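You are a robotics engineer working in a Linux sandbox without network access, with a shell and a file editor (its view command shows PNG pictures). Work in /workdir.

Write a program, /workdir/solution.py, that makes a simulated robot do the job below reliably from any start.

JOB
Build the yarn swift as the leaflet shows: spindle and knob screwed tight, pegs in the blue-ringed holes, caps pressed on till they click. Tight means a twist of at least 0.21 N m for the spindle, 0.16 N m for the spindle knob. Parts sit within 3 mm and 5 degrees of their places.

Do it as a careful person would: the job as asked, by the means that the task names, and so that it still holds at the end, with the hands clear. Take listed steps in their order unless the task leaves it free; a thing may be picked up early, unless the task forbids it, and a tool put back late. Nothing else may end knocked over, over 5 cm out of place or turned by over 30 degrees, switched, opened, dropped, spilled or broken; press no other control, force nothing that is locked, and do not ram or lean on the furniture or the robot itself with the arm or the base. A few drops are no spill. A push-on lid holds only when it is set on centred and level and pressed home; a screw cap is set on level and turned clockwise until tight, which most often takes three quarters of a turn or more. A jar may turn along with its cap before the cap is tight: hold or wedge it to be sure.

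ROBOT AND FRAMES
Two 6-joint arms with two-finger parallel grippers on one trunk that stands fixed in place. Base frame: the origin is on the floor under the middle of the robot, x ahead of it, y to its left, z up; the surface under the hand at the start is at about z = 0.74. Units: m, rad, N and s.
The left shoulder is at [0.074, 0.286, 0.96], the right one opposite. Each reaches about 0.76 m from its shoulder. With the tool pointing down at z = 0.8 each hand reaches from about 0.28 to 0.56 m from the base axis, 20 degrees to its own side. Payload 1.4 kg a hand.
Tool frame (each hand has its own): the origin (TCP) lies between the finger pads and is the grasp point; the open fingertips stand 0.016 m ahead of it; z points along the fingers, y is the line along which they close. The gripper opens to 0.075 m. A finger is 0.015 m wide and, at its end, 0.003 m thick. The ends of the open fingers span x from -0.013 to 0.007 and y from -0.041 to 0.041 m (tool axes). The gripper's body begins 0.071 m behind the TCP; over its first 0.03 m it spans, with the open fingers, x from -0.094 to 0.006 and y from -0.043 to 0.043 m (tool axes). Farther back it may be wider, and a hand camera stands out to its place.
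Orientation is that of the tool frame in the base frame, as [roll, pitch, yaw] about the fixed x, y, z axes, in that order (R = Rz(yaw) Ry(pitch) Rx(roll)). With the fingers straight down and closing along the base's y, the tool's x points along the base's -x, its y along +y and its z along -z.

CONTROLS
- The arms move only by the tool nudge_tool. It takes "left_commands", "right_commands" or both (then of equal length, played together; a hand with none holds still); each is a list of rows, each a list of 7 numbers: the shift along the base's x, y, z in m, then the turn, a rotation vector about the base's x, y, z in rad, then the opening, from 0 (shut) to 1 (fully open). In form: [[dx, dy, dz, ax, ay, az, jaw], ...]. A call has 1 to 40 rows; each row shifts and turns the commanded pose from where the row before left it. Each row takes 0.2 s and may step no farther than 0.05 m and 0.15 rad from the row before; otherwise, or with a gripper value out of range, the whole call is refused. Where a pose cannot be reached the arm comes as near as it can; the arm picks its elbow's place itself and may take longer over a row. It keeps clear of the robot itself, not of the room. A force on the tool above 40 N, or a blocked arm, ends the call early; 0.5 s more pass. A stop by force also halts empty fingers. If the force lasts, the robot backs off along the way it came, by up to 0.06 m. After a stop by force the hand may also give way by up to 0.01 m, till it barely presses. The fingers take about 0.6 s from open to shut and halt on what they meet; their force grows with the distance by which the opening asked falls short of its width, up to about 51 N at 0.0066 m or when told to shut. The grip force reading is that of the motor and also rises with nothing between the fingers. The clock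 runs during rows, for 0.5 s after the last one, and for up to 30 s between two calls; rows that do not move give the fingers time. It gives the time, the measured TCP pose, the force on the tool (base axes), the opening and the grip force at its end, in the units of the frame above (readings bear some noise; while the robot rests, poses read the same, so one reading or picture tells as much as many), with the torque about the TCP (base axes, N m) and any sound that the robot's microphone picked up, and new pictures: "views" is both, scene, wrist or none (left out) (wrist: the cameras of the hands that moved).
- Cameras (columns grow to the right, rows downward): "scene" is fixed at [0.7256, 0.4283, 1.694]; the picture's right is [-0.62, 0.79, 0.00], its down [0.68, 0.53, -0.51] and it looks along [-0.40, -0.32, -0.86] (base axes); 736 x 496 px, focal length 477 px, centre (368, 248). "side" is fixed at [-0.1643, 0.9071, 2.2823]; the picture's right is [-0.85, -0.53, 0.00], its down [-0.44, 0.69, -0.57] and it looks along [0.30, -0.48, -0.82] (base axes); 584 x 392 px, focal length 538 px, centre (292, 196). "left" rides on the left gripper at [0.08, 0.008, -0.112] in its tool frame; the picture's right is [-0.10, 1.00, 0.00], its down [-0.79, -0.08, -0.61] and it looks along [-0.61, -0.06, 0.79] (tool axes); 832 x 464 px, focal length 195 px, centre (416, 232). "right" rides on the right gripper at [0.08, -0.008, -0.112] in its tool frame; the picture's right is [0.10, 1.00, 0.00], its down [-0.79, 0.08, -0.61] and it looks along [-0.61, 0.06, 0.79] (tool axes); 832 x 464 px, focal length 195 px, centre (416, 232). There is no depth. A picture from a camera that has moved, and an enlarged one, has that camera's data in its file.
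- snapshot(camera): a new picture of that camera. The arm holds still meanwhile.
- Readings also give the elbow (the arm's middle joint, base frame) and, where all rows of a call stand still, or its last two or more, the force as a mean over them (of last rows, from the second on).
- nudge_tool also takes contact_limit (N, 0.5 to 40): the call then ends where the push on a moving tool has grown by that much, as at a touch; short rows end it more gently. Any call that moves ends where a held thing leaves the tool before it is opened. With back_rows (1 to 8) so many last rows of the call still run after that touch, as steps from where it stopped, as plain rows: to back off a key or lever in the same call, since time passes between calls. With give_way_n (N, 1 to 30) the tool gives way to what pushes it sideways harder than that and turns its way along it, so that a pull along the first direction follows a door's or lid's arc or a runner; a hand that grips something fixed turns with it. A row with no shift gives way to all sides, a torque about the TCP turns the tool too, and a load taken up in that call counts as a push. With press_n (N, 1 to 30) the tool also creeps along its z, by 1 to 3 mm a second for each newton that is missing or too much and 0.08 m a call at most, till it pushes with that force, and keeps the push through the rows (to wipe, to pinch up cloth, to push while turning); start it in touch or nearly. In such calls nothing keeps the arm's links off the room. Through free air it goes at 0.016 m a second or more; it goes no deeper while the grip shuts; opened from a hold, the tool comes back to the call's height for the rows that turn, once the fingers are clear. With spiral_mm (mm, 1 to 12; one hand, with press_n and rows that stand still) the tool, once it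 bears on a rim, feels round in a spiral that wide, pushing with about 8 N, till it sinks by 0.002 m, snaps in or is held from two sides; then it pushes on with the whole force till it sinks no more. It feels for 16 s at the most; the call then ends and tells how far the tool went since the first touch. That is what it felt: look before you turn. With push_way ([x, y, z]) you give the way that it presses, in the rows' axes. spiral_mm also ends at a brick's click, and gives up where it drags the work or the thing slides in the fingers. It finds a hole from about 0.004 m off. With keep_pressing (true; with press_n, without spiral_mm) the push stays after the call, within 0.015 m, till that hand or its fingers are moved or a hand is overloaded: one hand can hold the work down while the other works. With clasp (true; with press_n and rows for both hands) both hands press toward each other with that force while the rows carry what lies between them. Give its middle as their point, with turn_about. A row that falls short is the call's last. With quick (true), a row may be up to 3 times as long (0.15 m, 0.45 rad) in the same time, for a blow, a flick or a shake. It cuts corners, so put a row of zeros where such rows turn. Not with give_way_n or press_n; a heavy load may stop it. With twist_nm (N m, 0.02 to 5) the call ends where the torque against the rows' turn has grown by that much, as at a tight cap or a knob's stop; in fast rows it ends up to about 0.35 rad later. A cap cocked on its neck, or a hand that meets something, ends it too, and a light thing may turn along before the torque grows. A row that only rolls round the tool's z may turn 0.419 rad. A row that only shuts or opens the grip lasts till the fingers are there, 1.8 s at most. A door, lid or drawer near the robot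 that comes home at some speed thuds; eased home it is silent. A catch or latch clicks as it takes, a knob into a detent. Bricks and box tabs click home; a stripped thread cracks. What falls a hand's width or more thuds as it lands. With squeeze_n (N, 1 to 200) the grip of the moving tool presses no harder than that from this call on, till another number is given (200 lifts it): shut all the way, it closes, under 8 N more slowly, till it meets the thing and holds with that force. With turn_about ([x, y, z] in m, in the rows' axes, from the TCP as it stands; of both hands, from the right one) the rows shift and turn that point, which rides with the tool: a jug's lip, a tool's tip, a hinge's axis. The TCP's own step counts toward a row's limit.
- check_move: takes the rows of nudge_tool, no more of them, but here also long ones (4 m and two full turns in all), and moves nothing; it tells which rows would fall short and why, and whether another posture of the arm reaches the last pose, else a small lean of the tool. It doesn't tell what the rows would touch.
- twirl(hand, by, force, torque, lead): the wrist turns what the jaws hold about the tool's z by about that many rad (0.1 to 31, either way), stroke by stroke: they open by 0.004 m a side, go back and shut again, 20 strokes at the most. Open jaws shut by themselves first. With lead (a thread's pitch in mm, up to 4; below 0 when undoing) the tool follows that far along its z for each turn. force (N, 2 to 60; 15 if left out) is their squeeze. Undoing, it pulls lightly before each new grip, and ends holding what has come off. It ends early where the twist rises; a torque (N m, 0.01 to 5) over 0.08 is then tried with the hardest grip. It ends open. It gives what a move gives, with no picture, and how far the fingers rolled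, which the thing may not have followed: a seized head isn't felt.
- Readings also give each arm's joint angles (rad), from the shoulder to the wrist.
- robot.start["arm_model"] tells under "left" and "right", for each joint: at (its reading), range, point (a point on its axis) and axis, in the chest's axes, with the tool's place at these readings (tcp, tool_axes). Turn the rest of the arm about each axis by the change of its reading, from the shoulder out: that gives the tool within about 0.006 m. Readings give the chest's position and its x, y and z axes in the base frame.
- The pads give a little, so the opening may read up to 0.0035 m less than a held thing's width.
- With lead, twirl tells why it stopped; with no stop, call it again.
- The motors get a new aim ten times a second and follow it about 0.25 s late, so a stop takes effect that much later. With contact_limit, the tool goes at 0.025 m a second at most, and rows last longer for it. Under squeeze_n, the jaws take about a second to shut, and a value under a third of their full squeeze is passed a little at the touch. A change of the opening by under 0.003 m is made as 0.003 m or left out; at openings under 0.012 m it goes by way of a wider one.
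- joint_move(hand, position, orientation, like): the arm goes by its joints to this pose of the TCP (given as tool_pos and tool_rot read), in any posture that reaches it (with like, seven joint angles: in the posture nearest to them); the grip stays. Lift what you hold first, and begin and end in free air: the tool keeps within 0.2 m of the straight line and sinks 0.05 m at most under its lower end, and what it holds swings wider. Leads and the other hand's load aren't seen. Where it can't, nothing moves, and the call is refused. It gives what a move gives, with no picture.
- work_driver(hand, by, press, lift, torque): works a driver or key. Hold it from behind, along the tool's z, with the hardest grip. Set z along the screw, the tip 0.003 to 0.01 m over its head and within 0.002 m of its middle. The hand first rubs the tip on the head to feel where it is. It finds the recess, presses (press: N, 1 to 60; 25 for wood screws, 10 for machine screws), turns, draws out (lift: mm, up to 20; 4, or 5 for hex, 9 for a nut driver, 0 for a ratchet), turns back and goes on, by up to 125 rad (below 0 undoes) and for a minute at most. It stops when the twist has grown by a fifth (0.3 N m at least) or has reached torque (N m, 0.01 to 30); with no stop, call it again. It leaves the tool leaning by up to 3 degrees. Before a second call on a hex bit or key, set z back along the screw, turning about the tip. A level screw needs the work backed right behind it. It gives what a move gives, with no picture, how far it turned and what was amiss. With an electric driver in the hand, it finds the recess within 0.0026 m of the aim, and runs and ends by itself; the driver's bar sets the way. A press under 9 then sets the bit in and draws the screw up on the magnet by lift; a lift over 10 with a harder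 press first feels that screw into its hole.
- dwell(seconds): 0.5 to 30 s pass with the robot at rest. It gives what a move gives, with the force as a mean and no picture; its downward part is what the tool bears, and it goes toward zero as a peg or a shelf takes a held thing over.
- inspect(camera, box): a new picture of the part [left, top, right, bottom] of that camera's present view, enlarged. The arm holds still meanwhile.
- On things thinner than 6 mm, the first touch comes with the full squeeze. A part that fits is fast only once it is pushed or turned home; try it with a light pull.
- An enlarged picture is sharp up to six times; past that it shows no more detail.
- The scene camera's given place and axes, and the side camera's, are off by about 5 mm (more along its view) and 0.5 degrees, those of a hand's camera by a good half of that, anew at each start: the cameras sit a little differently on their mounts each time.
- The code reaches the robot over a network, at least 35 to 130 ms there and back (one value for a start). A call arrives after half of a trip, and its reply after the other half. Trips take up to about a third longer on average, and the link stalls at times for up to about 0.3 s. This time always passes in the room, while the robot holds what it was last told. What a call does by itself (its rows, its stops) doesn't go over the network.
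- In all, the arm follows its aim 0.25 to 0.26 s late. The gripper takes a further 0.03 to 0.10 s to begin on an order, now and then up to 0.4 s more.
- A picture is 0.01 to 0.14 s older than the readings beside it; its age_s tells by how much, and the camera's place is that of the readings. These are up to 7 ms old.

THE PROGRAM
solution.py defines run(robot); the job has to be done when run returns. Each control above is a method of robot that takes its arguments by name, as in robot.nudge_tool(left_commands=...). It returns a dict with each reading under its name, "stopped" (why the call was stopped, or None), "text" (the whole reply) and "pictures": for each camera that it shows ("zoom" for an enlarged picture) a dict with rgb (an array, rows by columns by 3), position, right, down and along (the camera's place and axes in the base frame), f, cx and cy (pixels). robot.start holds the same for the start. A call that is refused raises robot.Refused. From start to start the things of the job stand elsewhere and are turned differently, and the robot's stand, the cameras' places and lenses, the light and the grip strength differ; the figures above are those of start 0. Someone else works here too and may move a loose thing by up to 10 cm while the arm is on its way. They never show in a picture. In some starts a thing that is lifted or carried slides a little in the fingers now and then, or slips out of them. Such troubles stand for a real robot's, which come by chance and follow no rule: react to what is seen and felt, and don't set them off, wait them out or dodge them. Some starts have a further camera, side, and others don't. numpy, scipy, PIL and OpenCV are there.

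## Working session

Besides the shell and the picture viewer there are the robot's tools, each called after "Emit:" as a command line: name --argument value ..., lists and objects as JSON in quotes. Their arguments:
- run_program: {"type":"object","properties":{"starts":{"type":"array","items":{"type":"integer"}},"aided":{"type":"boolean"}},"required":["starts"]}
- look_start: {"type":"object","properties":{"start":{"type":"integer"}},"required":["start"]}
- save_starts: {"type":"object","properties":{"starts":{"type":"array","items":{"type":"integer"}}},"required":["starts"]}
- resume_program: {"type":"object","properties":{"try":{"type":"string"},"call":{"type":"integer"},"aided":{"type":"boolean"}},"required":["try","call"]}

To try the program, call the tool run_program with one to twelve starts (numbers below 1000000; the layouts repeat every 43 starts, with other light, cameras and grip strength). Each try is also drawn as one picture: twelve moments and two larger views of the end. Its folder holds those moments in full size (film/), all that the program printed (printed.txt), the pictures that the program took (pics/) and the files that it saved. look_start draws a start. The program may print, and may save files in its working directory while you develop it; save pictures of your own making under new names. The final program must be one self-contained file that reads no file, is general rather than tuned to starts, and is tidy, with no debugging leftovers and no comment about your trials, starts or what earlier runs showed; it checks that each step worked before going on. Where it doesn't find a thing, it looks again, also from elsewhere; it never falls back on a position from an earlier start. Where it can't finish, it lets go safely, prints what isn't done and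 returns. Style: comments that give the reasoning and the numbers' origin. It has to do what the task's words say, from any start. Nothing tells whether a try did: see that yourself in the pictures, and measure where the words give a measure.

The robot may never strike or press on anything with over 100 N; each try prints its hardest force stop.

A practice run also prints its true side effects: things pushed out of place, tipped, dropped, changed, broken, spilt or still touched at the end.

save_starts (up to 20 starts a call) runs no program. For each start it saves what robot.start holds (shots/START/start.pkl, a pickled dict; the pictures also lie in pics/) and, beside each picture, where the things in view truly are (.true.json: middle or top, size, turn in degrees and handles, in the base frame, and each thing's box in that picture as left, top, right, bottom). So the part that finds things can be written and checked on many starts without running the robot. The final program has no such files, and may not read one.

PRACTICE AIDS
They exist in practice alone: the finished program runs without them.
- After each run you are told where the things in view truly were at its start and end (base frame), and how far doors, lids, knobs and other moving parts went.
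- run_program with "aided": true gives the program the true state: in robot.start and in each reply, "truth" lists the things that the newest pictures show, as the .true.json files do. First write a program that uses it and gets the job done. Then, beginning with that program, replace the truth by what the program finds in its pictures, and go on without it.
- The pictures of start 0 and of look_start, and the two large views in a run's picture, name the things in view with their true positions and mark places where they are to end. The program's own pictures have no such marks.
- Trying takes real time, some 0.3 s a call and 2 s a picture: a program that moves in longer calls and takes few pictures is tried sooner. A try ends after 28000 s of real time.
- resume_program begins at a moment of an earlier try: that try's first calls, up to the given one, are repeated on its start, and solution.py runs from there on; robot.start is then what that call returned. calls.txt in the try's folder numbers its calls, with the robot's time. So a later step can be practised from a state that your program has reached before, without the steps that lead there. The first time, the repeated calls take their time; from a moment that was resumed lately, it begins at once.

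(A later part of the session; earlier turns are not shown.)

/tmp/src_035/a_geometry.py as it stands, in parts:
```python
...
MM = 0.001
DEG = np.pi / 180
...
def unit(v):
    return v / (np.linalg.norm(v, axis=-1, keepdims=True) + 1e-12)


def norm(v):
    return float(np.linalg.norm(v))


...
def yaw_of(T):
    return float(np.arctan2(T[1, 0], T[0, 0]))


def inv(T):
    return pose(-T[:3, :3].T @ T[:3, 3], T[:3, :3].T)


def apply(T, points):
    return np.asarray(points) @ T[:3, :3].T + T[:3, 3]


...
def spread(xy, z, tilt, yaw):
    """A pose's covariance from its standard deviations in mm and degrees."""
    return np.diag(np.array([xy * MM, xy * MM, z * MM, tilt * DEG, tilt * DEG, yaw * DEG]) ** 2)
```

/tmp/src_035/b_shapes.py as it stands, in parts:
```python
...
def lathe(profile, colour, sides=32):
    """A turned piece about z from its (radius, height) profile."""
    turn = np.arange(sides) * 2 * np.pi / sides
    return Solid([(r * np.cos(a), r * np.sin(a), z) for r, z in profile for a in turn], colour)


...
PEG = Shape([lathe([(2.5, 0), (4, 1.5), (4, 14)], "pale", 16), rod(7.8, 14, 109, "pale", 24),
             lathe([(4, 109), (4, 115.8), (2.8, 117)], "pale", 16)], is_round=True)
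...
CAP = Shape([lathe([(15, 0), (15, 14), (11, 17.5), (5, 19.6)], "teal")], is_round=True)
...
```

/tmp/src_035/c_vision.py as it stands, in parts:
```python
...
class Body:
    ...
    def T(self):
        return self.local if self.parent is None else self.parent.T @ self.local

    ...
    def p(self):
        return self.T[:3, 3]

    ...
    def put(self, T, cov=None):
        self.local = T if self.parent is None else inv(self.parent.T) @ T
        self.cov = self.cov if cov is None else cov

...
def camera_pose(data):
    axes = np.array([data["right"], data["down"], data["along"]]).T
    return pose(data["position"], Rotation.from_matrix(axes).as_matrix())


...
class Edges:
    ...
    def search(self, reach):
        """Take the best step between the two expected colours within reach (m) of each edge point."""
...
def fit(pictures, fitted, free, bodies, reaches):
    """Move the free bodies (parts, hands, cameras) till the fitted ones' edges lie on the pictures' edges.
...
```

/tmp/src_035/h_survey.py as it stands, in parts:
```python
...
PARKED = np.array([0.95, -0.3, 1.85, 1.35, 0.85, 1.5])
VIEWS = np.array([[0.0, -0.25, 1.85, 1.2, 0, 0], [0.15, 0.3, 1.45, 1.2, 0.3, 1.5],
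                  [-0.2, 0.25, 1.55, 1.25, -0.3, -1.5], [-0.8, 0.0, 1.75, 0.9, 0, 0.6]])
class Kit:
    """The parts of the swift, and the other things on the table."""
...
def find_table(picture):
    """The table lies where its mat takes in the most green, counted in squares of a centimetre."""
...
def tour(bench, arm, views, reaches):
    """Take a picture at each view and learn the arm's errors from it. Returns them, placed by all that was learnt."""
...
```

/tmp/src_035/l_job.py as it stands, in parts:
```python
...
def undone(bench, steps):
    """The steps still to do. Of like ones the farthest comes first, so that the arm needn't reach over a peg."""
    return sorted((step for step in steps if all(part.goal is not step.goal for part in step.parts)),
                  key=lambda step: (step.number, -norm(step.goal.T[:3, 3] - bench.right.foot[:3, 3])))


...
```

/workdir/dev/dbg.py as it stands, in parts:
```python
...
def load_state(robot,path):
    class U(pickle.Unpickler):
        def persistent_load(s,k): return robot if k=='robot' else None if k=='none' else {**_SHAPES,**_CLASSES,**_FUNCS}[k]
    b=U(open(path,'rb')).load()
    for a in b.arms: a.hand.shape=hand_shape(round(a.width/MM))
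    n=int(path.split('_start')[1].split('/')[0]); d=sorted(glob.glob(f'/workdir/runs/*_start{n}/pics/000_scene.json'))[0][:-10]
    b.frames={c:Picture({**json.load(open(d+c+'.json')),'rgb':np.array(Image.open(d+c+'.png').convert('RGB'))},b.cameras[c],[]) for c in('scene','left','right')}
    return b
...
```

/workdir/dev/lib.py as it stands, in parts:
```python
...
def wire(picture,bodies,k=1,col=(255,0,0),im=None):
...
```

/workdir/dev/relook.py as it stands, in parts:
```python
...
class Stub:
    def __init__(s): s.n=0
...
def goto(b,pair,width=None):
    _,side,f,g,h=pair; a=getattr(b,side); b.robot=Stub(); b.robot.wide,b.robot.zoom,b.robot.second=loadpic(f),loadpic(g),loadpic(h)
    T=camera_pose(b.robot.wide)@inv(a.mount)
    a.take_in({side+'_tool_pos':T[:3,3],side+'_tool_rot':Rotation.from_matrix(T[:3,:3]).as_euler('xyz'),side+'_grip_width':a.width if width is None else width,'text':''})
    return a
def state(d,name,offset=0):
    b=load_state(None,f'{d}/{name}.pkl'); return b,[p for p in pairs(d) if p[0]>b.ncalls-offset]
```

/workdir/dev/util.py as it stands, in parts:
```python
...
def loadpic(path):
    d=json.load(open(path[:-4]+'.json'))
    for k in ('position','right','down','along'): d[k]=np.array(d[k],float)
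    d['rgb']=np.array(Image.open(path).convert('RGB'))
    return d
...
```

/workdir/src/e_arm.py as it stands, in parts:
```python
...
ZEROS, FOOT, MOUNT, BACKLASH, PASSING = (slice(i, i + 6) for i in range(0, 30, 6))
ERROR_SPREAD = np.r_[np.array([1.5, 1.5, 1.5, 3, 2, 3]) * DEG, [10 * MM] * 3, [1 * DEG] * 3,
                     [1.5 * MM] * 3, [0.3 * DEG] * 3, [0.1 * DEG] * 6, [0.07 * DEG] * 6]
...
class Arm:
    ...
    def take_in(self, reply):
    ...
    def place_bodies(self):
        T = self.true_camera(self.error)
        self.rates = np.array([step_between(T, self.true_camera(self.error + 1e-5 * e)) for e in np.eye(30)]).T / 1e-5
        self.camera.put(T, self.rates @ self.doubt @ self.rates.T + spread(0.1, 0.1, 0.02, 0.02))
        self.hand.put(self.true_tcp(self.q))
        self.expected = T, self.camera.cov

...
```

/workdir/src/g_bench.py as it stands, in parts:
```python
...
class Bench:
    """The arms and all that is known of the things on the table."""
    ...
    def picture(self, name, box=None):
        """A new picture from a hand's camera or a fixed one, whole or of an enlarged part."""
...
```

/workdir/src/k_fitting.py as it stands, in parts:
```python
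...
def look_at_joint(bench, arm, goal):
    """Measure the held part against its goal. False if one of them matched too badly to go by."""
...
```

```bash
cd /workdir; cat src/c_vision.py src/a_geometry.py; cat dev/dry.py; cat dev/relook.py
```

```text
# ---------------------------------------------------------------- pictures and model fitting

class Body:
    """A rigid thing and its pose in its parent's frame (the base frame if there is none).

    cov tells how sure that pose is, and play how far it may have changed by the next look.
    A part that is built in has the goal that it fills.
    """

    def __init__(self, name, shape=None, T=None, parent=None, cov=None):
        self.name, self.shape, self.parent = name, shape, parent
        self.local = np.eye(4) if T is None else T
        self.cov = self.play = cov
        self.goal = None

    @property
    def T(self):
        return self.local if self.parent is None else self.parent.T @ self.local

    @property
    def p(self):
        return self.T[:3, 3]

    @property
    def axis(self):
        return self.T[:3, 2]

    @property
    def middle(self):
        return apply(self.T, self.shape.middle)

    def put(self, T, cov=None):
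        self.local = T if self.parent is None else inv(self.parent.T) @ T
        self.cov = self.cov if cov is None else cov

    def attach(self, parent):
        T, self.parent = self.T, parent
        self.put(T)

    def rides_on(self, other):
        return self is other or (self.parent is not None and self.parent.rides_on(other))


class Picture:
    """A picture, the body of its camera (x right, y down, z along the view) and the robot's bodies in its way."""

    def __init__(self, data, camera, robot):
        self.rgb = np.array(data["rgb"], np.float32)
        # In bright light pale wood's red is cut off at 255; it is put back as 1.17 times its green.
        red, green, blue = np.moveaxis(self.rgb, -1, 0)
        np.maximum(red, 1.17 * green, out=red, where=(red > 248) & (blue < 0.83 * green))
        self.camera, self.robot = camera, robot
        self.f, self.centre = data["f"], np.array([data["cx"], data["cy"]])
        self.size = np.array(self.rgb.shape[1::-1])

    def keep(self):
        """Part the picture from its camera, so that it stays good when the hand moves on."""
        old = self.camera
        self.camera = Body("still", T=old.T, cov=old.cov)
        self.robot = [Body(body.name, body.shape, body.local, body.parent and self.camera) for body in self.robot]
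        return self

    def project(self, points):
        seen = apply(inv(self.camera.T), points)
        return self.centre + self.f * seen[..., :2] / np.maximum(seen[..., 2:], 1e-4)

    def rays(self, pixels):
        ahead = (np.asarray(pixels, float) - self.centre) / self.f
        return unit(np.concatenate([ahead, np.ones_like(ahead[..., :1])], -1)) @ self.camera.T[:3, :3].T

    def on_plane(self, pixels, z):
        rays, eye = self.rays(pixels), self.camera.p
        return eye + rays * (z - eye[2]) / np.minimum(rays[..., 2:], -1e-3)

    def holds(self, pixels, margin=2):
        return np.all((pixels > margin) & (pixels < self.size - margin), -1)

    def sample(self, pixels):
        grid = (pixels - 0.5).astype(np.float32)
        return cv2.remap(self.rgb, grid[..., 0], grid[..., 1], cv2.INTER_LINEAR, borderMode=cv2.BORDER_REPLICATE)


def tones_of(rgb):
    """Colours as in COLOURS. The 10 added levels keep dark grain from counting."""
    r, g, b = np.moveaxis(np.log(rgb + 10), -1, 0)
    return np.stack([(r + g + b) / 3, r - g, g - b], -1)


def camera_pose(data):
    axes = np.array([data["right"], data["down"], data["along"]]).T
    return pose(data["position"], Rotation.from_matrix(axes).as_matrix())


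def trace(bodies, eye, rays):
    """What each ray meets first: distance, body and solid (by index), colour (each -1 for none), face normal."""
    distance, normal = np.full(len(rays), np.inf), np.zeros((len(rays), 3))
    owner, piece, colour = np.full((3, len(rays)), -1)
    for index, body in enumerate(bodies):
        T = body.T
        start, ways = apply(inv(T), eye), rays @ T[:3, :3]
        for number, solid in enumerate(body.shape.solids):
            to = solid.middle - start
            near = np.flatnonzero((to @ to - np.maximum(ways @ to, 0) ** 2 < solid.radius ** 2)
                                  | (to @ to < solid.radius ** 2))
            if len(near):
                t, face = solid.hit(start, ways[near])
                first = t < distance[near]
                near = near[first]
                distance[near], owner[near], piece[near], colour[near] = t[first], index, number, solid.colour
                normal[near] = solid.planes[face[first], :3] @ T[:3, :3].T
    return distance, owner, piece, colour, normal


def edge_points(shape, eye, spacing):
    """Points along the edges that face an eye: place, direction, and (solid, -1, -1) or a circle's (-1, colours)."""
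    points, ways, kinds = [], [], []
    for number, solid in enumerate(shape.solids):
        facing = solid.height(eye) > 0
        a, b = facing[solid.face_a], facing[solid.face_b]
        shown = np.flatnonzero((a != b) | (a & solid.sharp))
        if not len(shown):
            continue
        spans = solid.ends[shown] - solid.starts[shown]
        lengths = np.linalg.norm(spans, axis=1)
        ends = np.cumsum(lengths)
        at = np.arange(spacing / 2, ends[-1], spacing)
        edge = np.searchsorted(ends, at)
        points.append(solid.ends[shown][edge] - spans[edge] * ((ends[edge] - at) / lengths[edge])[:, None])
        ways.append(unit(spans[edge]))
        kinds.append(np.tile([number, -1, -1], (len(at), 1)))
    for x, z, radius, side, inner, outer in shape.circles:
        # A circle is left out if it faces away, or is too small or too foreshortened to show.
        if radius * MM * side * unit(eye - np.array([x, 0, z]) * MM)[2] > 0.5 * spacing:
            turn = np.linspace(0, 2 * np.pi, max(8, int(2 * np.pi * radius * MM / spacing)), endpoint=False)
            out = np.c_[np.cos(turn), np.sin(turn), 0 * turn]
            points.append((np.array([x, 0, z]) + radius * out) * MM)
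            ways.append(np.cross(Z * side, out))
            kinds.append(np.tile([-1, COLOUR[inner], COLOUR[outer]], (len(turn), 1)))
    return np.vstack(points), np.vstack(ways), np.vstack(kinds)


class Edges:
    """The edges of one body that a picture should show, and where along their normals they are found."""

    def __init__(self, picture, body, bodies):
        self.picture, self.body = picture, body
        T, eye = body.T, picture.camera.p
        size = body.shape.radius
        spacing = max(3 * norm(body.middle - eye) / picture.f, size / 25 if size < 0.1 else size / 50)
        local, ways, kinds = edge_points(body.shape, apply(inv(T), eye), spacing)
        points = apply(T, local)
        pixels = picture.project(points)
        along = picture.project(points + 0.1 * MM * ways @ T[:3, :3].T) - pixels
        keep = picture.holds(pixels, 5) & ((points - eye) @ picture.camera.axis > 0.02)
        local, points, pixels, kinds = local[keep], points[keep], pixels[keep], kinds[keep]
        normals = unit(along[keep])[:, ::-1] * [-1, 1]
        distance = np.linalg.norm(points - eye, axis=1)
        scale = picture.f / ((points - eye) @ picture.camera.axis)

        # A ray on either side of an edge tells what lies there, and whether something hides the edge.
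        aside = normals * np.maximum(1.0, 0.5 * MM * scale)[:, None]
        both = trace(bodies + picture.robot, eye, picture.rays(np.vstack([pixels - aside, pixels + aside])))
        depth, owner, piece, colour, face = (np.stack(np.split(value, 2), 1) for value in both)
        own, circle = owner == bodies.index(body), kinds[:, 0] < 0
        itself = own & ((piece == kinds[:, :1]) | circle[:, None])
        beyond = depth - distance[:, None]
        hidden = (~itself & (beyond < -2 * MM)).any(1) | (circle & (beyond < -5 * MM).any(1))
        seamless = ((colour[:, 0] == colour[:, 1]) & (np.abs(beyond) < 5 * MM).all(1)
                    & (np.sum(face[:, 0] * face[:, 1], 1) > 0.8))
        keep = ~hidden & np.where(circle, own.all(1), itself.any(1) & ~seamless)
        colour = np.where(circle[:, None], kinds[:, 1:], colour)
        # Small parts are often seen against the room or an arm, whose colours are unknown.
        keep &= (colour >= 0).all(1) | body.shape.is_round
        self.local, self.normals, self.colours, self.scale = local[keep], normals[keep], colour[keep], scale[keep]
        self.unsure = (self.colours[:, 0] == self.colours[:, 1]) | (self.colours < 0).any(1)
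        self.found, self.weight = pixels[keep], np.zeros(keep.sum())

    def search(self, reach):
        """Take the best step between the two expected colours within reach (m) of each edge point."""
        if not len(self.local):
            return
        picture = self.picture
        pixels = picture.project(apply(self.body.T, self.local))
        limit = np.clip(reach * self.scale, 2.5, 60)
        stride = np.maximum(0.7, limit / 16)[:, None]
        offsets = np.arange(-22, 23) * stride
        line = pixels[:, None] + offsets[..., None] * self.normals[:, None]
        beside = self.normals[:, None, ::-1] * [-1, 1] * np.maximum(1.0, 0.3 * MM * self.scale)[:, None, None]
        tones = tones_of(np.mean([picture.sample(line + k * beside) for k in (-1, 0, 1)], 0))
        before = (tones[:, 1:-7] + tones[:, 2:-6]) / 2
        after = (tones[:, 6:-2] + tones[:, 7:-1]) / 2
        offsets = offsets[:, 4:-4]

        # Shade changes brightness much and hue little, so hue counts threefold.
        weights = np.array([1, 3, 3])
        step = (after - before) * weights
        slope = np.sum((tones[:, 5:-3] - tones[:, 3:-5]) * weights * unit(step), -1)
        expected, known = PALETTE[self.colours][:, None], (self.colours >= 0)[:, None]
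        leeway = 0.06 + 0.3 * np.abs(expected[..., 1:])
        misfit = np.sum(known[..., None] * ((np.stack([before, after], 2)[..., 1:] - expected[..., 1:]) / leeway) ** 2, (2, 3))
        misfit += known.all(2) * ((step[..., 0] - expected[..., 1, 0] + expected[..., 0, 0]) / 0.5) ** 2
        strength = np.linalg.norm(step, axis=-1)
        score = strength ** 2 / (strength ** 2 + 0.15 ** 2) / (1 + misfit / 6) ** 2
        peak = (slope >= np.roll(slope, 1, 1)) & (slope >= np.roll(slope, -1, 1)) & (slope > 0.04)
        score *= peak & (np.abs(offsets) <= limit[:, None]) & picture.holds(line[:, 4:-4], 3)
        best = np.argmax(score * np.sqrt(np.minimum(slope, 0.6).clip(0)) * np.exp(-0.7 * (offsets / limit[:, None]) ** 2), 1)
        best = best.clip(1, offsets.shape[1] - 2)
        rows = np.arange(len(best))
        low, top, high = (slope[rows, best + k] for k in (-1, 0, 1))
        between = np.clip(0.5 * (low - high) / np.minimum(low - 2 * top + high, -1e-6), -0.5, 0.5)
        self.found = pixels + self.normals * (offsets[rows, best] + between * stride[:, 0])[:, None]
        self.weight = score[rows, best] * np.where(self.unsure, 0.5, 1.0)

    def misses(self):
        """How far each edge lies from where it was found (m, across the view), and how that grows as it moves."""
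        picture = self.picture
        points = apply(self.body.T, self.local)
        camera = picture.camera.T
        seen = apply(inv(camera), points)
        pixels = picture.centre + picture.f * seen[:, :2] / seen[:, 2:]
        slant = -np.sum(self.normals * seen[:, :2], 1) / seen[:, 2]
        rate = np.c_[self.normals, slant] @ camera[:3, :3].T
        return points, np.sum((pixels - self.found) * self.normals, 1) / self.scale, rate

    def matched(self):
        """For each edge that is sure to show, whether it was found where the model has it.

        A peg over pale wood has few of these, and so has a small part in the fingers or on the swift, seen
        against the room. Their other edges count too where they are found.
        """
        found = (np.abs(self.misses()[1]) < 0.5 * MM + 0.8 / self.scale) & (self.weight > 0.1)
        lenient = self.body.shape is PEG or (self.body.shape.is_round and self.body.parent is not None)
        return found[~self.unsure | (found & lenient)]


def spin_of(body):
    """The part of a step that turns a body about its own axis, as a matrix."""
    way = np.r_[0, 0, 0, body.local[:3, 2]]
    return np.outer(way, way)


def fit(pictures, fitted, free, bodies, reaches):
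    """Move the free bodies (parts, hands, cameras) till the fitted ones' edges lie on the pictures' edges.

    Each free body is held to its former pose by its covariance, which is then replaced by the new one.
    The search narrows through the given reaches (mm). Returns each fitted body's matched share and count.
    """
    former = [body.T if body.parent is None else body.local for body in free]
    # The knob's ten corners show its spin, which may be any; other round parts show none, so theirs is held fast.
    priors = [np.linalg.inv(body.cov + 0.1 * spin_of(body) * (body.shape is KNOB)) for body in free]
    for reach in reaches:
        seen = [Edges(picture, body, bodies) for picture in pictures for body in fitted]
        seen = [edges for edges in seen if len(edges.local)]
        for edges in seen:
            edges.search(reach * MM)
        for width in (0.6, 0.35, 0.25):
            H, g = np.zeros((6 * len(free),) * 2), np.zeros(6 * len(free))
            for edges in seen:
                points, miss, rate = edges.misses()
                # An edge is good to 0.3 px and 0.15 mm; beyond some 30 points of a body, errors are shared.
                noise = np.hypot(0.3 / edges.scale, 0.15 * MM)
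                scatter = np.maximum(noise, 0.25 * reach * MM)
                weight = edges.weight / (1 + (miss / np.maximum(2 * noise, width * reach * MM)) ** 2) ** 2
                weight /= scatter ** 2 * max(1, len(miss) / 30)
                J = np.zeros((len(miss), 6 * len(free)))
                for i, body in enumerate(free):
                    sign = int(edges.body.rides_on(body)) - int(edges.picture.camera.rides_on(body))
                    if sign:
                        axes = np.eye(3) if body.parent is None else body.parent.T[:3, :3]
                        J[:, 6 * i:6 * i + 6] = sign * np.c_[rate @ axes, np.cross(points - body.p, rate) @ axes]
                H += J.T @ (J * weight[:, None])
                g += J.T @ (weight * miss)
            for i, body in enumerate(free):
                block = slice(6 * i, 6 * i + 6)
                H[block, block] += priors[i]
                g[block] += priors[i] @ step_between(former[i], body.local)
                if body.shape is not None and body.shape.is_round and body.shape is not KNOB:
                    H[block, block] += 1e4 * spin_of(body)
            cov = np.linalg.inv(H)
            for body, step in zip(free, (-cov @ g).reshape(-1, 6)):
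                body.local = stepped(body.local, step)
    for i, body in enumerate(free):
        body.cov = cov[6 * i:6 * i + 6, 6 * i:6 * i + 6]
    matches = {body: np.concatenate([edges.matched() for edges in seen if edges.body is body] + [[]]) for body in fitted}
    return {body: (match.mean() if len(match) else 0.0, len(match)) for body, match in matches.items()}
import collections
import functools
import itertools

import cv2
import numpy as np
from scipy.spatial import ConvexHull
from scipy.spatial.transform import Rotation

MM = 0.001
DEG = np.pi / 180
X, Y, Z = np.eye(3)


class Trouble(Exception):
    """A step can't be done."""


class Lost(Exception):
    """The body given with it has left the fingers, or is no longer where it was."""


# ---------------------------------------------------------------- poses (4 x 4 matrices)

def rot(vector):
    return cv2.Rodrigues(np.asarray(vector, float))[0]


def rotvec(R):
    return Rotation.from_matrix(R).as_rotvec()


def unit(v):
    return v / (np.linalg.norm(v, axis=-1, keepdims=True) + 1e-12)


def norm(v):
    return float(np.linalg.norm(v))


def angle(a, b):
    return float(np.arccos(np.clip(unit(a) @ unit(b), -1, 1)))


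def wrap(a, period=2 * np.pi):
    return (a + period / 2) % period - period / 2


def swing(a, b):
    """The smallest turn that takes direction a to direction b."""
    return rot(unit(np.cross(a, b)) * angle(a, b))


def pose(p=(0, 0, 0), R=np.eye(3)):
    T = np.eye(4)
    T[:3, :3], T[:3, 3] = R, p
    return T


def flat(p, yaw=0.0):
    return pose(p, rot(Z * yaw))


def yaw_of(T):
    return float(np.arctan2(T[1, 0], T[0, 0]))


def inv(T):
    return pose(-T[:3, :3].T @ T[:3, 3], T[:3, :3].T)


def apply(T, points):
    return np.asarray(points) @ T[:3, :3].T + T[:3, 3]


def shifted(T, shift):
    return pose(T[:3, 3] + shift, T[:3, :3])


def turned(T, R, about):
    return pose(about + R @ (T[:3, 3] - about), R @ T[:3, :3])


def stepped(T, step):
    """T after a step: a shift, then a turn about T's origin, both in the outer frame's axes."""
    return pose(T[:3, 3] + step[:3], rot(step[3:]) @ T[:3, :3])


def step_between(A, B):
    return np.r_[B[:3, 3] - A[:3, 3], rotvec(B[:3, :3] @ A[:3, :3].T)]


def backed_off(hands, distance):
    """The hands' poses so far back along the most upward way on which their fingers pass what is between them."""
    across, hands = hands[..., :3, 1], hands.copy()
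    hands[..., :3, 3] += distance * unit(Z - across * across[..., 2:])
    return hands


def spread(xy, z, tilt, yaw):
    """A pose's covariance from its standard deviations in mm and degrees."""
    return np.diag(np.array([xy * MM, xy * MM, z * MM, tilt * DEG, tilt * DEG, yaw * DEG]) ** 2)
"""Dry run: belief = truth, ideal arm. Checks logic and planning. usage: dry.py start [side]"""
import sys,os,io,contextlib; sys.path.insert(0,'/workdir/dev')
import lib
from lib import *
from mock import Mock
G=lib.__dict__
def make(s,side=False):
    m=Mock(s); m.r['text']=''; m.start['text']=''; m.n=0
    b=Bench(m); k=b.kit=Kit(); TL=truthlist(s); T={t['name']:t for t in TL}
    rack=np.array(T['peg rack']['centre']) if 'peg rack' in T else np.array(T['bar rest']['centre'])-[.04,.67,0]
    rest=rack+[.04,.67,0]
    b.things=[Body('table',TABLE,pose([rest[0]+.16,rest[1]-.335,.74]))]
    k.rack.shape=RACK; k.rack.put(pose([*rack[:2],.74])); k.rest.put(pose([*rest[:2],.74])); k.leaflet.put(flat([rest[0]+.24,rest[1]-.37,.74],-.2))
    b.things+=[k.leaflet,k.rack,k.rest]
    for body,hole in zip(k.pegs,RACK_HOLES): body.put(k.rack.T@pose(hole)); b.things.append(body)
    caps=[t for t in TL if t['name']=='peg cap']
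    for body,t in [(x,T.get(NAMES[x.name])) for x in(k.pale_foot,k.dark_foot,k.pale_arm,k.dark_arm,k.spindle,k.bush,k.knob)]+list(itertools.zip_longest(k.caps,caps[:4])):
        if t is None: t=dict(centre=rack+[-.05,.14+.04*len(b.things)%3*.02,0],yaw=0,tilt=0); print('made up',body.name)
        R=rot(Z*t['yaw']*DEG)@rot(X*t['tilt']*DEG)
        if side and body is k.pale_arm: R=rot(Z*.1)@rot(X*90*DEG); t=dict(centre=rest+[0,.15,0])
        body.put(pose(np.array(t['centre'])-R@body.shape.middle,R))
        body.put(shifted(body.T,-Z*gaps_under(apply(body.T,body.shape.points),b.things).min())); b.things.append(body)
    for x in b.things: x.play=spread(1,1,1,1)
    b.steps=leaflet(k); return b,k
def patch(b):
    def look(self,arm,at,points): return {x:1.0 for x in at}
    Bench.look=look; G['examine']=lambda bench,arm,body:True; G['mark']=lambda *a:None
    def steer(self,path,pace=1.0,press=None):
        self.run(path,pace)
    def push(self,force): self.sounds+='snap'
    Arm.push=push
    Arm.steer=steer
    nudge=b.robot.nudge_tool
    def nudge_tool(**kw):
        r=nudge(**kw); b.robot.n+=1
        for a in b.arms:
            if a.side+'_commands' in kw:
                w=kw[a.side+'_commands'][-1][6]*.075
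                if w==0:
                    x=a.held or min(b.things[4:],key=lambda x:x.shape.gap(apply(inv(x.T)@a.hand.T,PAD[None]),1)); w=width_of(x.shape,inv(x.T)@a.hand.T)
                r[a.side+'_grip_width']=w
        return r
    b.robot.nudge_tool=nudge_tool
    def turn(arm,stroke,goal,far):
        arm.steer([arm.joints_for(T) for T in stroke]); return 0.01 if far else 1
    G['turn']=turn
    sd=G['set_down']
    def set_down(bench,arm,hand):
        x=arm.held; sd(bench,arm,hand)
        if x.shape is SPINDLE and angle(x.axis,Z)>1:
            h=unit(x.axis*[1,1,0]); x.put(turned(x.T,swing(x.axis,h*np.sin(105*DEG)+Z*np.cos(105*DEG)),x.middle))
        x.put(shifted(x.T,-Z*gaps_under(apply(x.T,x.shape.points),b.things).min()))
    G['set_down']=set_down
if __name__=='__main__':
    s=int(sys.argv[1]); b,k=make(s,len(sys.argv)>2); patch(b); t=time.time(); out=io.StringIO()
    with contextlib.redirect_stdout(out):
        try:
            for a in b.arms: park(b,a)
            build(b,k,b.steps); k.pale_arm.local=k.pale_arm.local@pose(R=rot(Z*.2)); build(b,k,b.steps); clear_hands(b); print('ALL DONE')
        except Exception as e: print('CRASH',repr(e),' < '.join(f'{t.name}:{t.lineno}' for t in traceback.extract_tb(e.__traceback__)[::-1][:6]))
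    open(f'/tmp/dry{s}.txt','w').write(out.getvalue())
    import re
    L=out.getvalue().split('\n'); o=[]
    for l in L:
        m=re.search(r'plan (.*?) ([\d.]+) stops (\d+) (.*)',l)
        if m and "', 0," not in m[4][:10] and (float(m[2])>6.5): o.append(f'{m[1]} {m[2]}/{m[4].count("(")//2-m[4].count("int64")//2}')
        if re.search('CRASH|DONE|anew|LOST|CROSS|Not done',l): o.append(l[:200])
    o=[x for i,x in enumerate(o) if x not in o[:i] and 'CROSS' not in x]
    print(s,f'{time.time()-t:.0f}s',L[0][:42],'; '.join(o))
exec(open('/workdir/dev/lib.py').read())
def pairs(d):
    """(call number, side, wide file, zoom file, second zoom) of all looks of a run."""
    files=sorted(glob.glob(d+'/pics/*.png'),key=lambda f:int(os.path.basename(f).split('_')[0]))
    files=[f for f in files if not os.path.basename(f).startswith('000')]
    calls=[l.split() for l in open(d+'/calls.txt') if l.split()[-1] in('snapshot','inspect')][-len(files):]
    return [(int(c[0]),os.path.basename(f)[:-4].split('_')[1],f,g,h if 'zoom' in h else g) for c,f,g,h in zip(calls,files,files[1:],files[2:]+['']) if 'zoom' in g and 'zoom' not in f]
class Stub:
    def __init__(s): s.n=0
    def snapshot(s,camera): s.side=camera; return {'pictures':{camera:s.wide}}
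    def inspect(s,camera,box): return {'pictures':{'zoom':s.zoom if camera==s.side else s.second}}
def goto(b,pair,width=None):
    _,side,f,g,h=pair; a=getattr(b,side); b.robot=Stub(); b.robot.wide,b.robot.zoom,b.robot.second=loadpic(f),loadpic(g),loadpic(h)
    T=camera_pose(b.robot.wide)@inv(a.mount)
    a.take_in({side+'_tool_pos':T[:3,3],side+'_tool_rot':Rotation.from_matrix(T[:3,:3]).as_euler('xyz'),side+'_grip_width':a.width if width is None else width,'text':''})
    return a
def state(d,name,offset=0):
    b=load_state(None,f'{d}/{name}.pkl'); return b,[p for p in pairs(d) if p[0]>b.ncalls-offset]
```

```bash
cd /workdir; cat dev/lib.py | head -40; ls runs/039_start20/*.pkl | tr '\n' ' '; cat > dev/capbias.py <<'E'
exec(open('/workdir/dev/relook.py').read())
import io,contextlib,re
G=globals(); G['shot']=lambda *a:None
radius=float(sys.argv[1]); top=float(sys.argv[2]) if len(sys.argv)>2 else 1
CAP.__init__([lathe([(radius, 0), (radius, 14*top), (11*radius/15, 17.5*top), (5, 19.6*top)], "teal")], is_round=True)
rows=[]
for d in sorted(glob.glob('/workdir/runs/039_start*')):
    for f in sorted(glob.glob(d+'/hover*.pkl')):
        b,ps=state(d,os.path.basename(f)[:-4])
        arm=next((a for a in b.arms if a.held is not None),None)
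        if arm is None or arm.held.shape is not CAP: continue
        goal=undone(b,b.steps)[0].goal
        if goal.target.shape is not PEG: continue
        res=[]
        for pair in ps[:2]:
            a=goto(b,pair); seen={}
            sv=Bench.second_view
            def second_view(self,arm,points):
                seen['p']=arm.held.p.copy(); seen['g']=goal.T[:3,3].copy(); return sv(self,arm,points)
            b.second_view=lambda arm,points:second_view(b,arm,points)
            out=io.StringIO()
            with contextlib.redirect_stdout(out):
                try: look_at_joint(b,a,goal)
                except Exception as e: print('EXC',repr(e))
            view=unit(a.held.p-a.camera.p); m=re.search(r'<(\w) ([\d.]+)',out.getvalue()); sh=re.search(r'cap ([\d.]+)/',out.getvalue())
            res.append(f"{m[1] if m else '-'} sh {sh[1] if sh else '-'} cap {(a.held.p-seen['p'])@view/MM:5.1f} peg {(goal.T[:3,3]-seen['g'])@view/MM:5.1f} pad {apply(inv(a.hand.T),apply(a.held.T,Z*.01))/MM}")
            rows.append(((a.held.p-seen['p'])@view/MM,(goal.T[:3,3]-seen['g'])@view/MM))
        print(d[-2:],os.path.basename(f)[5:-4],a.side[0],' | '.join(res),flush=True)
print('median',np.median(rows,0),'mean',np.mean(rows,0),'sd',np.std(rows,0))
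E
cd dev; (OMP_NUM_THREADS=1 timeout 100 python3 capbias.py 15 2>&1 | head -8)
```

```text
import glob,sys,os,json,pickle,time
sys.path.insert(0,'/workdir/dev')
from util import montage,loadpic,planeview
for _f in sorted(glob.glob('/workdir/src/[a-y]_*.py'))+['/workdir/dev/dbg.py']: exec(compile(open(_f).read(),_f,'exec'))
SH={'pale swift foot':PALE_FOOT,'dark swift foot':DARK_FOOT,'pale swift arm':PALE_ARM,'dark swift arm':DARK_ARM,'spindle':SPINDLE,'nylon bush':BUSH,'spindle knob':KNOB,'skein peg':PEG,'peg cap':CAP,'peg rack':RACK,'bar rest':REST}
def truthlist(s):
    out={}
    for f in glob.glob(f'/workdir/shots/{s}/pics/*.true.json'):
        for t in json.load(open(f))['things']: out[t['name'],tuple(t['centre'])]=t
    return list(out.values())
def truebodies(things,flatonly=True):
    B=[]
    for t in things:
        if t['name'] not in SH or (t['tilt']>1 and flatonly): continue
        yaw=(t['yaw']+(90 if t['name'] in('peg rack','bar rest') else 0))*DEG
        B.append(Body(t['name'],SH[t['name']],flat([*t['centre'][:2],t['foot_top_z'][0]],yaw)))
    have={b.name:b for b in B}
    if 'peg rack' in have and 'bar rest' not in have: B.append(Body('bar rest',REST,shifted(have['peg rack'].T,[.04,.67,0])))
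    if 'bar rest' in have and 'peg rack' not in have: B.append(Body('peg rack',RACK,shifted(have['bar rest'].T,[-.04,-.67,0])))
    return B
def wire(picture,bodies,k=1,col=(255,0,0),im=None):
    if im is None: im=cv2.resize(picture.rgb.clip(0,255).astype(np.uint8),None,fx=k,fy=k,interpolation=cv2.INTER_CUBIC)
    for b in bodies:
        eye=apply(inv(b.T),picture.camera.p)
        for so in b.shape.solids:
            f=so.height(eye)>0;a_,b_=f[so.face_a],f[so.face_b]
            for i in np.flatnonzero((a_!=b_)|(a_&so.sharp)):
                P=apply(b.T,[so.starts[i],so.ends[i]])
                if ((P-picture.camera.p)@picture.camera.axis).min()<0.01:continue
                u=np.round((picture.project(P)*k-0.5)*16).clip(-1e6,1e6).astype(int)
                cv2.line(im,tuple(u[0]),tuple(u[1]),col,1,cv2.LINE_AA,4)
    return im
NAMES={'pale foot':'pale swift foot','dark foot':'dark swift foot','pale arm':'pale swift arm','dark arm':'dark swift arm','spindle':'spindle','bush':'nylon bush','knob':'spindle knob','peg':'skein peg','cap':'peg cap','rack':'peg rack','rest':'bar rest'}
def report(b,s,lim=4):
    TL=truthlist(s%43)
    if not TL: return
    TB={t.name:t for t in truebodies(TL)}; sh=b.things[0].p-TB['bar rest'].p-[.16,-.335,0]
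    for x in b.things[1:]:
        tr=[t for t in TL if t['name']==NAMES.get(x.name)]
        if not tr: continue
runs/039_start20/hover258.pkl runs/039_start20/hover298.pkl runs/039_start20/hover336.pkl runs/039_start20/hover375.pkl runs/039_start20/hover55.pkl runs/039_start20/hover550.pkl runs/039_start20/hover600.pkl runs/039_start20/hover636.pkl runs/039_start20/hover672.pkl runs/039_start20/hover708.pkl runs/039_start20/hover756.pkl runs/039_start20/hover805.pkl runs/039_start20/hover868.pkl runs/039_start20/hover92.pkl runs/039_start20/step0_0.pkl runs/039_start20/step10_0.pkl runs/039_start20/step11_0.pkl runs/039_start20/step12_0.pkl runs/039_start20/step13_0.pkl runs/039_start20/step14_0.pkl runs/039_start20/step15_0.pkl runs/039_start20/step1_0.pkl runs/039_start20/step2_0.pkl runs/039_start20/step3_0.pkl runs/039_start20/step4_0.pkl runs/039_start20/step5_0.pkl runs/039_start20/step6_0.pkl runs/039_start20/step7_0.pkl runs/039_start20/step8_0.pkl runs/039_start20/step9_0.pkl 20 708 l s sh 0.85 cap  -3.4 peg   0.1 pad [ 2.94 -0.72 11.69] | s sh 0.88 cap  -2.1 peg   0.8 pad [ 3.   -0.81 11.76]
20 756 r l sh 0.88 cap  -0.4 peg   0.2 pad [ 0.72 -0.1   7.63] | l sh 0.91 cap  -0.5 peg   0.1 pad [ 0.83 -0.15  7.48]
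20 805 r s sh 0.95 cap  -1.9 peg   0.2 pad [ 1.08 -0.23  7.31] | s sh 0.91 cap  -1.7 peg   0.6 pad [ 1.17 -0.23  7.35]
20 868 r s sh 0.98 cap  -1.3 peg   0.8 pad [ 0.28 -0.34  6.46] | s sh 0.98 cap  -0.6 peg   1.3 pad [ 0.21 -0.42  6.96]
21 780 r s sh 0.93 cap  -5.1 peg  -0.0 pad [0.08 0.58 9.75] | s sh 0.99 cap  -2.0 peg   0.2 pad [-0.13  0.39  9.95]
21 828 r l sh 0.94 cap  -0.6 peg   0.5 pad [1.67 0.2  6.77] | s sh 0.95 cap  -1.4 peg  -0.3 pad [1.69 0.08 6.44]
21 933 r s sh 0.98 cap  -2.7 peg   1.6 pad [-1.31  0.22  8.85] | s sh 0.97 cap  -2.6 peg   1.3 pad [-0.91  0.24  8.42]
21 980 r s sh 0.76 cap  -3.3 peg   0.7 pad [-0.43 -0.42  7.02] | s sh 0.84 cap  -2.3 peg   0.3 pad [0.26 0.04 6.62]
```

```bash
cd /workdir/dev; export OMP_NUM_THREADS=1; mkdir -p /tmp/cb; cp -r /workdir/src /tmp/cb/src_old; (for r in 15 14.7 14.4; do python3 capbias.py $r > /tmp/cb/r$r.txt 2>&1; done) > /dev/null 2>&1 &
cd /workdir; ls runs/039_start25/ runs/039_start25/pics | head -70; cat runs/039_start25/calls.txt | head -20; cat src/f_search.py
```

```text
runs/039_start25/:
calls.txt
crash.pkl
film
film.png
pics
printed.txt
solution.py

runs/039_start25/pics:
000_left.json
000_left.png
000_right.json
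000_right.png
000_scene.json
000_scene.png
000_side.json
000_side.png
004_scene.json
004_scene.png
006_left.json
006_left.png
009_left.json
009_left.png
012_left.json
012_left.png
015_left.json
015_left.png
019_right.json
019_right.png
021_right.json
021_right.png
024_right.json
024_right.png
027_right.json
027_right.png
031_left.json
031_left.png
034_left.json
034_left.png
037_left.json
037_left.png
041_right.json
041_right.png
044_right.json
044_right.png
046_right.json
046_right.png
051_left.json
051_left.png
053_left.json
053_left.png
056_left.json
056_left.png
059_right.json
059_right.png
062_right.json
062_right.png
064_right.json
064_right.png
1 3.9 s nudge_tool
2 6.9 s nudge_tool
3 7.0 s snapshot
4 9.9 s nudge_tool
5 10.0 s snapshot
6 13.3 s nudge_tool
7 13.4 s snapshot
8 18.8 s nudge_tool
9 18.9 s snapshot
10 24.4 s nudge_tool
11 24.4 s snapshot
12 28.2 s nudge_tool
13 31.1 s nudge_tool
14 31.2 s snapshot
15 34.4 s nudge_tool
16 34.5 s snapshot
17 40.0 s nudge_tool
18 40.0 s snapshot
19 45.5 s nudge_tool
20 45.6 s snapshot


# ---------------------------------------------------------------- finding things anywhere in a picture

TABLE_TOP = 0.74
# The tilts (degrees) at which each part comes to rest on a flat top, or leans on the edge of a plate.
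TILTS = {SPINDLE: (0, 105), KNOB: (0, 52, 90, 180), BUSH: (0, 20), CAP: (0, 25, 90, 180), PEG: (90,),
         **dict.fromkeys((PALE_FOOT, DARK_FOOT, PALE_ARM, DARK_ARM), (0, 30, -30, 90, -90, 180))}


class Evidence:
    """For each pixel, at half size: how much better a colour would suit it than what is known to lie there.

    Once the table is known, the room beyond it doesn't count.
    """

    def __init__(self, picture, things):
        self.picture = picture
        width, height = picture.size // 2
        tones = tones_of(cv2.resize(picture.rgb[:height * 2, :width * 2], (width, height), interpolation=cv2.INTER_AREA))
        tones = tones.reshape(-1, 3)
        self.rays = picture.rays(np.stack(np.meshgrid(np.arange(width), np.arange(height)), -1).reshape(-1, 2) * 2 + 1)
        self.depth, owner, _, known, _ = trace(things + picture.robot, picture.camera.p, self.rays)

        # Exposure and colour cast differ from picture to picture; the mat and the grey plates tell them.
        leeway = np.c_[np.full(len(PALETTE), 0.22), 0.04 + 0.22 * np.abs(PALETTE[:, 1:])].astype(np.float32)
        presumed = np.where(owner < 0, COLOUR["mat"] if not things else -1, known)
        offset = tones - PALETTE[presumed]
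        plain = np.isin(presumed, [COLOUR["mat"], COLOUR["grey"]]) & (np.abs(offset / leeway[presumed])[:, 1:] < 1.7).all(1)
        palette = PALETTE + (np.median(offset[plain], 0) if plain.sum() > 50 else np.median(offset[:, 0]) * X)
        burnt_out = tones_of(np.full(3, 255))
        palette[palette[:, 0] > burnt_out[0]] = burnt_out
        self.cost = np.stack([np.log1p(np.square((tones - colour) / room) @ np.full(3, 1 / 3, np.float32))
                              for colour, room in zip(palette.astype(np.float32), leeway)], 1)
        self.unknown = self.cost.min(1) + 1
        self.standing = np.minimum(self.unknown, np.where(owner < 0, np.inf, self.cost[np.arange(len(known)), known]))
        self.depth[(owner >= len(things)) | ((known < 0) & bool(things))] = 0

    def add(self, body):
        depth, _, _, known, _ = trace([body], self.picture.camera.p, self.rays)
        nearer = np.flatnonzero(depth < self.depth)
        self.depth[nearer] = depth[nearer] * (known[nearer] >= 0)
        self.standing[nearer] = np.minimum(self.unknown[nearer], self.cost[nearer, known[nearer]])

    def at(self, points, colours):
        """The gain at these points, from -0.5 to 1, and whether they would be seen."""
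        picture = self.picture
        seen = apply(inv(picture.camera.T).astype(np.float32), points.astype(np.float32))
        width, height = picture.size // 2
        scale = np.float32(picture.f / 2) / np.maximum(seen[..., 2], 1e-3)
        column, row = ((seen[..., i] * scale + np.float32(picture.centre[i] / 2)).astype(np.int32) for i in (0, 1))
        inside = (column > 0) & (column < width) & (row > 0) & (row < height)
        index = (row * width + column) * inside
        inside &= np.sqrt(np.square(seen) @ np.ones(3, np.float32)) < self.depth[index] + 0.004
        return np.clip(self.standing[index] - self.cost[index, colours], -0.5, 1) * inside, inside


def support(views, points, colours):
    """How well the views bear out these colours at each row of points: each view adds 1 at best."""
    return np.sum([view.at(points, colours)[0].mean(-1) for view in views], 0)


def yaws(first, last, step):
    return np.array([rot(Z * a * DEG) for a in np.arange(first, last + 0.1, step)])


def likely_poses(bench, views, shape, turns, floors, count):
    """Distinct poses in which the shape, turned in one of these ways and on one of these floors, suits the views."""
    (points, colours), random = shape.filling, bench.random
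    points = points - shape.bulk
    step = np.clip(np.sort(shape.high - shape.low)[1] / 3, 0.006, 0.05)
    # The table's rim is left out: its glare can look like any pale part.
    mat = np.meshgrid(*(np.arange(-half, half, step) for half in TABLE.high[:2] - 0.025), 0)
    grid = apply(bench.things[0].T, np.stack(mat, -1).reshape(-1, 3))[:, :2]
    heights = -((shape.corners - shape.bulk) @ turns.transpose(0, 2, 1))[..., 2].min(1)

    # Only places near the shape's main colour are worth trying in every turn.
    places = np.vstack([np.c_[grid, np.full(len(grid), floor)] for floor in floors])
    around = random.normal(0, step, (12, 3)) * [1, 1, 0] + Z * heights.mean()
    promise = np.sum([view.at(places[:, None] + around, np.bincount(colours).argmax())[0].clip(0).sum(1) for view in views], 0)
    places = places[np.argsort(-promise)[:max(300, 200000 // (len(turns) * 60))]]
    middles = np.vstack([places + Z * height for height in heights])
    scores = np.concatenate([support(views, places[:, None] + Z * height + points[:60] @ turn.T, colours[:60])
                             for turn, height in zip(turns, heights)])

    # Each of the best is bettered by drawing poses round it, ever closer, and taking the mean of the best.
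    poses = []
    for _ in range(4 * count):
        if len(poses) == count or scores.max() <= 0:
            break
        middle, turn = middles[scores.argmax()], turns[scores.argmax() // len(places)]
        first = middle
        for size in (1, 0.8, 0.5, 0.3, 0.15):
            tries = middle + random.normal(0, size * (shape.high - shape.low) / 6, (60, 3)) @ turn.T * [1, 1, 0]
            spins = Rotation.from_rotvec(random.normal(0, size * 0.05, (60, 1)) * Z).as_matrix() @ turn
            top = np.argsort(-support(views, tries[:, None] + points @ spins.transpose(0, 2, 1), colours))[:6]
            middle, turn = tries[top].mean(0), Rotation.from_matrix(spins[top]).mean().as_matrix()
        for place in (first, middle):
            scores[np.all(np.abs((middles - place) @ turn) < (shape.high - shape.low) / 3 + step, 1)] = 0
        if all(norm(apply(T, shape.bulk) - middle) > 0.015 for T in poses):
            poses.append(pose(middle - turn @ shape.bulk, turn))
    return poses


def other_poses(shape, T):
    """Other poses in which a thing may rest where it was seen: tilted if round, rolled or slid along if a bar, else turned."""
    if shape.is_round:
        turns = [turn @ rot(Y * tilt * DEG) for tilt in TILTS[shape] for turn in yaws(0, 330 if tilt % 180 else 0, 30)]
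    elif shape in TILTS:
        turns = [T[:3, :3] @ rot(X * roll * DEG) for roll in TILTS[shape]]
    else:
        turns = yaws(-15, 15, 5) @ T[:3, :3]
    slides = np.arange(-0.105, 0.11, 0.015) if shape in TILTS and not shape.is_round else []
    return [pose(apply(T, shape.bulk) - turn @ shape.bulk, turn) for turn in turns] + [T @ pose(X * slide) for slide in slides]


def gaps_under(points, things):
    """How high each point is over the table, a plate or a bar of the swift."""
    eye = points.mean(0) + 10 * Z
    floors = [thing for thing in things if thing.shape in (TABLE, RACK, REST)
              or (thing.goal and not thing.shape.is_round and thing.middle[2] < points[:, 2].min())]
    return np.minimum(trace(floors, eye, unit(points - eye))[0] - np.linalg.norm(points - eye, axis=1), points[:, 2] - TABLE_TOP)


def resting(body, things):
    """The body's pose at rest, and how sure that is: flat if it is then borne all round, else let down at its tilt."""
    tilt = angle(body.axis, Z)
    if not 40 * DEG < tilt < 140 * DEG:
        T = turned(body.T, swing(body.axis, Z * np.sign(body.axis[2])), body.middle)
        points = apply(T, body.shape.points)
        # An upright peg stands in a hole, on its shoulder.
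        points = points[np.abs(points[:, 2] - points[:, 2].min() - TENON * (body.shape is PEG)) < 0.1 * MM]
        gaps = gaps_under(points, things)
        borne = (points - body.middle)[gaps < gaps.min() + 1 * MM]
        around = np.sort(np.arctan2(borne[:, 1], borne[:, 0]))
        if np.diff(around, append=around[0] + 2 * np.pi).max() < 178 * DEG:
            return shifted(T, -Z * gaps.min()), spread(5, 0.7, 0.3, 3)
    more = min(np.array(TILTS[body.shape]) * DEG - tilt, key=abs)
    T = turned(body.T, rot(unit(np.cross(Z, body.axis)) * more * (body.shape.is_round and abs(more) < 10 * DEG)), body.middle)
    return shifted(T, -Z * gaps_under(apply(T, body.shape.points), things).min()), spread(5, 0.7, 2, 3)


def overlap(a, b):
    """The share of one body's bulk that lies inside another."""
    points = apply(inv(b.T) @ a.T, a.shape.filling[0])
    return np.mean(np.any([solid.height(points).max(1) < 0 for solid in b.shape.solids], 0))


def proof(shape, share):
    """What a matched share is worth. Half of a peg's edges fit along any pale bar."""
    return share ** 2 if shape is PEG else share


def settle(pictures, shape, T, cov, things):
    """The pose near T in which the shape's edges suit the pictures best: their matched share, and a body there."""
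    def fitted(start, pictures, reaches, cov=cov):
        trial = Body("trial", shape, start, cov=cov)
        share, count = fit(pictures, [trial], [trial], things + [trial], reaches)[trial]
        # Few edges prove little, a part seldom lies on its side or its back, and it never sinks into the table.
        seldom = angle(trial.axis, Z) > (135 if shape in (SPINDLE, KNOB, PEG) else 60) * DEG
        sunk = max(0, TABLE_TOP - apply(trial.T, shape.corners)[:, 2].min() - 0.03 * shape.radius)
        matched[trial] = share * count
        return proof(shape, share) * count / (count + 10) * (0.75 if seldom else 1) / (1 + (sunk / 0.01) ** 2), trial

    def sharpness(picture):
        distance = max(0.05, (T[:3, 3] - picture.camera.p) @ picture.camera.axis)
        return picture.holds(picture.project(T[:3, 3])) * picture.f / distance

    def share(trial):
        return trial[0]

    reaches, matched = (8, 4, 2, 1) if shape.is_round else (40, 20, 10, 5, 2), {}
    best = fitted(T, pictures, reaches)
    guess = Body("guess", shape, T)
    if best[0] < (0.75 if shape in TILTS else 0.6):
        nearest = sorted(pictures, key=sharpness)[-3:]
        starts = other_poses(shape, T if shape.is_round else best[1].T)
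        trials = sorted((fitted(start, nearest, (8, 4)) for start in starts), key=share)
        other = max((fitted(trial.T, pictures, reaches[-4:]) for _, trial in trials[-4:]), key=share)
        # A pose doesn't win by hiding the edges that don't suit it.
        best = other if other[0] > best[0] + 0.04 and matched[other[1]] > 0.8 * matched[best[1]] else best
    if shape in TILTS:
        # A small part's tilt shows badly, so one that seems tilted is also tried as it was first guessed.
        rests = [resting(body, things) for body in (best[1], guess)[:1 + (shape.is_round and angle(best[1].axis, guess.axis) > 5 * DEG)]]
        trial = max((fitted(T, pictures, reaches[-4:] if shape.is_round else reaches[-3:], cov) for T, cov in rests), key=share)
        best = trial if trial[0] > best[0] - 0.12 and trial[1].p[2] > best[1].p[2] - 0.02 else best
    return best


def find(bench, views, bodies, spare):
    """Seek bodies of one colour at the likeliest places, with so many to spare, and give them those that suit them best together."""
    options = {}
    for shape in dict.fromkeys(body.shape for body in bodies):
        if shape.is_round:
            turns = yaws(0, 170, 10) @ rot(Y * 90 * DEG) if shape is PEG else yaws(0, 0, 1)
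            tops = {round(bar.p[2] + bar.shape.solids[0].corners[:, 2].max(), 2) for bar in bench.things if bar.goal and not bar.shape.is_round}
            floors, cov = [TABLE_TOP, TABLE_TOP + RACK_PLATE, *tops], spread(6, 6, 15, 15)
        elif shape in TILTS:
            turns, floors, cov = yaws(0, 175, 5), [TABLE_TOP, TABLE_TOP + REST.high[2]], spread(25, 8, 8, 4)
        else:
            turns, floors, cov = yaws(-30, 30, 5), [TABLE_TOP], spread(25, 0.3, 0.1, 4)
        options[shape] = [(0.1, None)]
        # A peg that has slipped may have dropped into a hole.
        holes = [thing.T @ pose(hole) for thing in bench.things if shape is PEG
                 for hole in {RACK: RACK_HOLES, PALE_ARM: BLUE_HOLES, DARK_ARM: BLUE_HOLES}.get(thing.shape, ())]
        for T in likely_poses(bench, views, shape, turns, floors, len(bodies) + spare) + holes:
            share, trial = settle([view.picture for view in views], shape, T, cov, bench.things)
            points, colours = shape.filling
            gain, seen = np.sum([np.mean(view.at(apply(trial.T, points), colours), 1) for view in views], 0)
            if max(overlap(trial, body) for body in bench.things) < 0.3 or shape not in TILTS:
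                options[shape].append((share * np.sqrt(max(0, gain) / (seen + 0.3)), trial))

    @functools.cache
    def apart(a, b):
        return None in (a, b) or max(overlap(a, b), overlap(b, a)) < 0.15

    choices = [choice for choice in itertools.product(*(options[body.shape] for body in bodies))
               if all(apart(a, b) for (_, a), (_, b) in itertools.combinations(choice, 2))]
    for body, (_, trial) in zip(bodies, max(choices, key=lambda choice: sum(score for score, _ in choice))):
        if trial:
            body.put(trial.T, trial.cov + spread(2, 0.5, 0.2, 0.5))
            body.play = trial.play
            bench.things.append(body)
            for view in views:
                view.add(body)
```

```bash
cd /workdir/dev; export OMP_NUM_THREADS=1; cat > s25.py <<'E'
exec(open('/workdir/dev/lib.py').read())
d=sys.argv[1]
class Pics:
    """Replays the survey of a run from its pictures."""
    def __init__(s,d):
        s.files=[f for f in sorted(glob.glob(d+'/pics/*.png')) if not os.path.basename(f).startswith('000')]; s.i=0; s.n=0
    def snapshot(s,camera):
        f=s.files[s.i]; assert camera in f,(camera,f); s.i+=1; return {'pictures':{camera:loadpic(f)}}
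def replayed(d):
    b=load_state(None,glob.glob(d+'/step0_0.pkl')[0] if glob.glob(d+'/step0_0.pkl') else d+'/crash.pkl'); r=b.robot=Pics(d); b.things=[]; b.kit=Kit()
    for c in ('scene','side'):
        if c in b.cameras: b.cameras[c].put(camera_pose(loadpic(d+f'/pics/000_{c}.png')),spread(6,6,.6,.6))
    for a in b.arms:
        a.error,a.doubt=np.zeros(30),np.diag(ERROR_SPREAD**2); a.held=None; a.q=PARKED*a.mirror; a.place_bodies()
    def travel(arm,q):
        if norm(q-PARKED*arm.mirror)<.01: arm.q=q.copy(); arm.place_bodies()
        else:
            T=camera_pose(loadpic(r.files[r.i]))@inv(arm.mount)
            arm.take_in({arm.side+'_tool_pos':T[:3,3],arm.side+'_tool_rot':Rotation.from_matrix(T[:3,:3]).as_euler('xyz'),arm.side+'_grip_width':.075,'text':''})
    b.travel=travel; return b
if __name__=='__main__':
    b=replayed(d); p=b.picture('scene'); t=find_table(p); print(t.p,yaw_of(t.T)/DEG,fit([p],[t],[p.camera],[t],(2,))); b.things=[t]
    ims=[wire(p,[t])]
    for a in b.arms:
        for q in tour(b,a,VIEWS,(80,50,30,15,8,4,2)): ims.append(wire(q,[t]))
        print(a.side,a.error[ZEROS]/DEG,a.error[FOOT][:3]/MM,a.error[FOOT][3:]/DEG)
    ims=[cv2.resize(i,(624,348)) for i in ims]
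    Image.fromarray(np.vstack([np.hstack(ims[i:i+3]) for i in(0,3,6)])).save('/tmp/s25.png')
E
python3 s25.py /workdir/runs/039_start25
```

```text
[0.63 0.03 0.74] 0.08468017888538472 {<__main__.Body object at 0x7f2ed8d67dd0>: (np.float64(0.9777777777777777), 225)}
left [-0.21  0.44 -0.03 -3.14 -1.27  0.13] [ 3.46 -9.54 -2.4 ] [-1.04 -0.06 -0.12]
right [ 0.08  0.12 -0.2  -3.32 -0.5   1.26] [-12.88  -8.59   0.  ] [-0.01  0.01  0.06]
```

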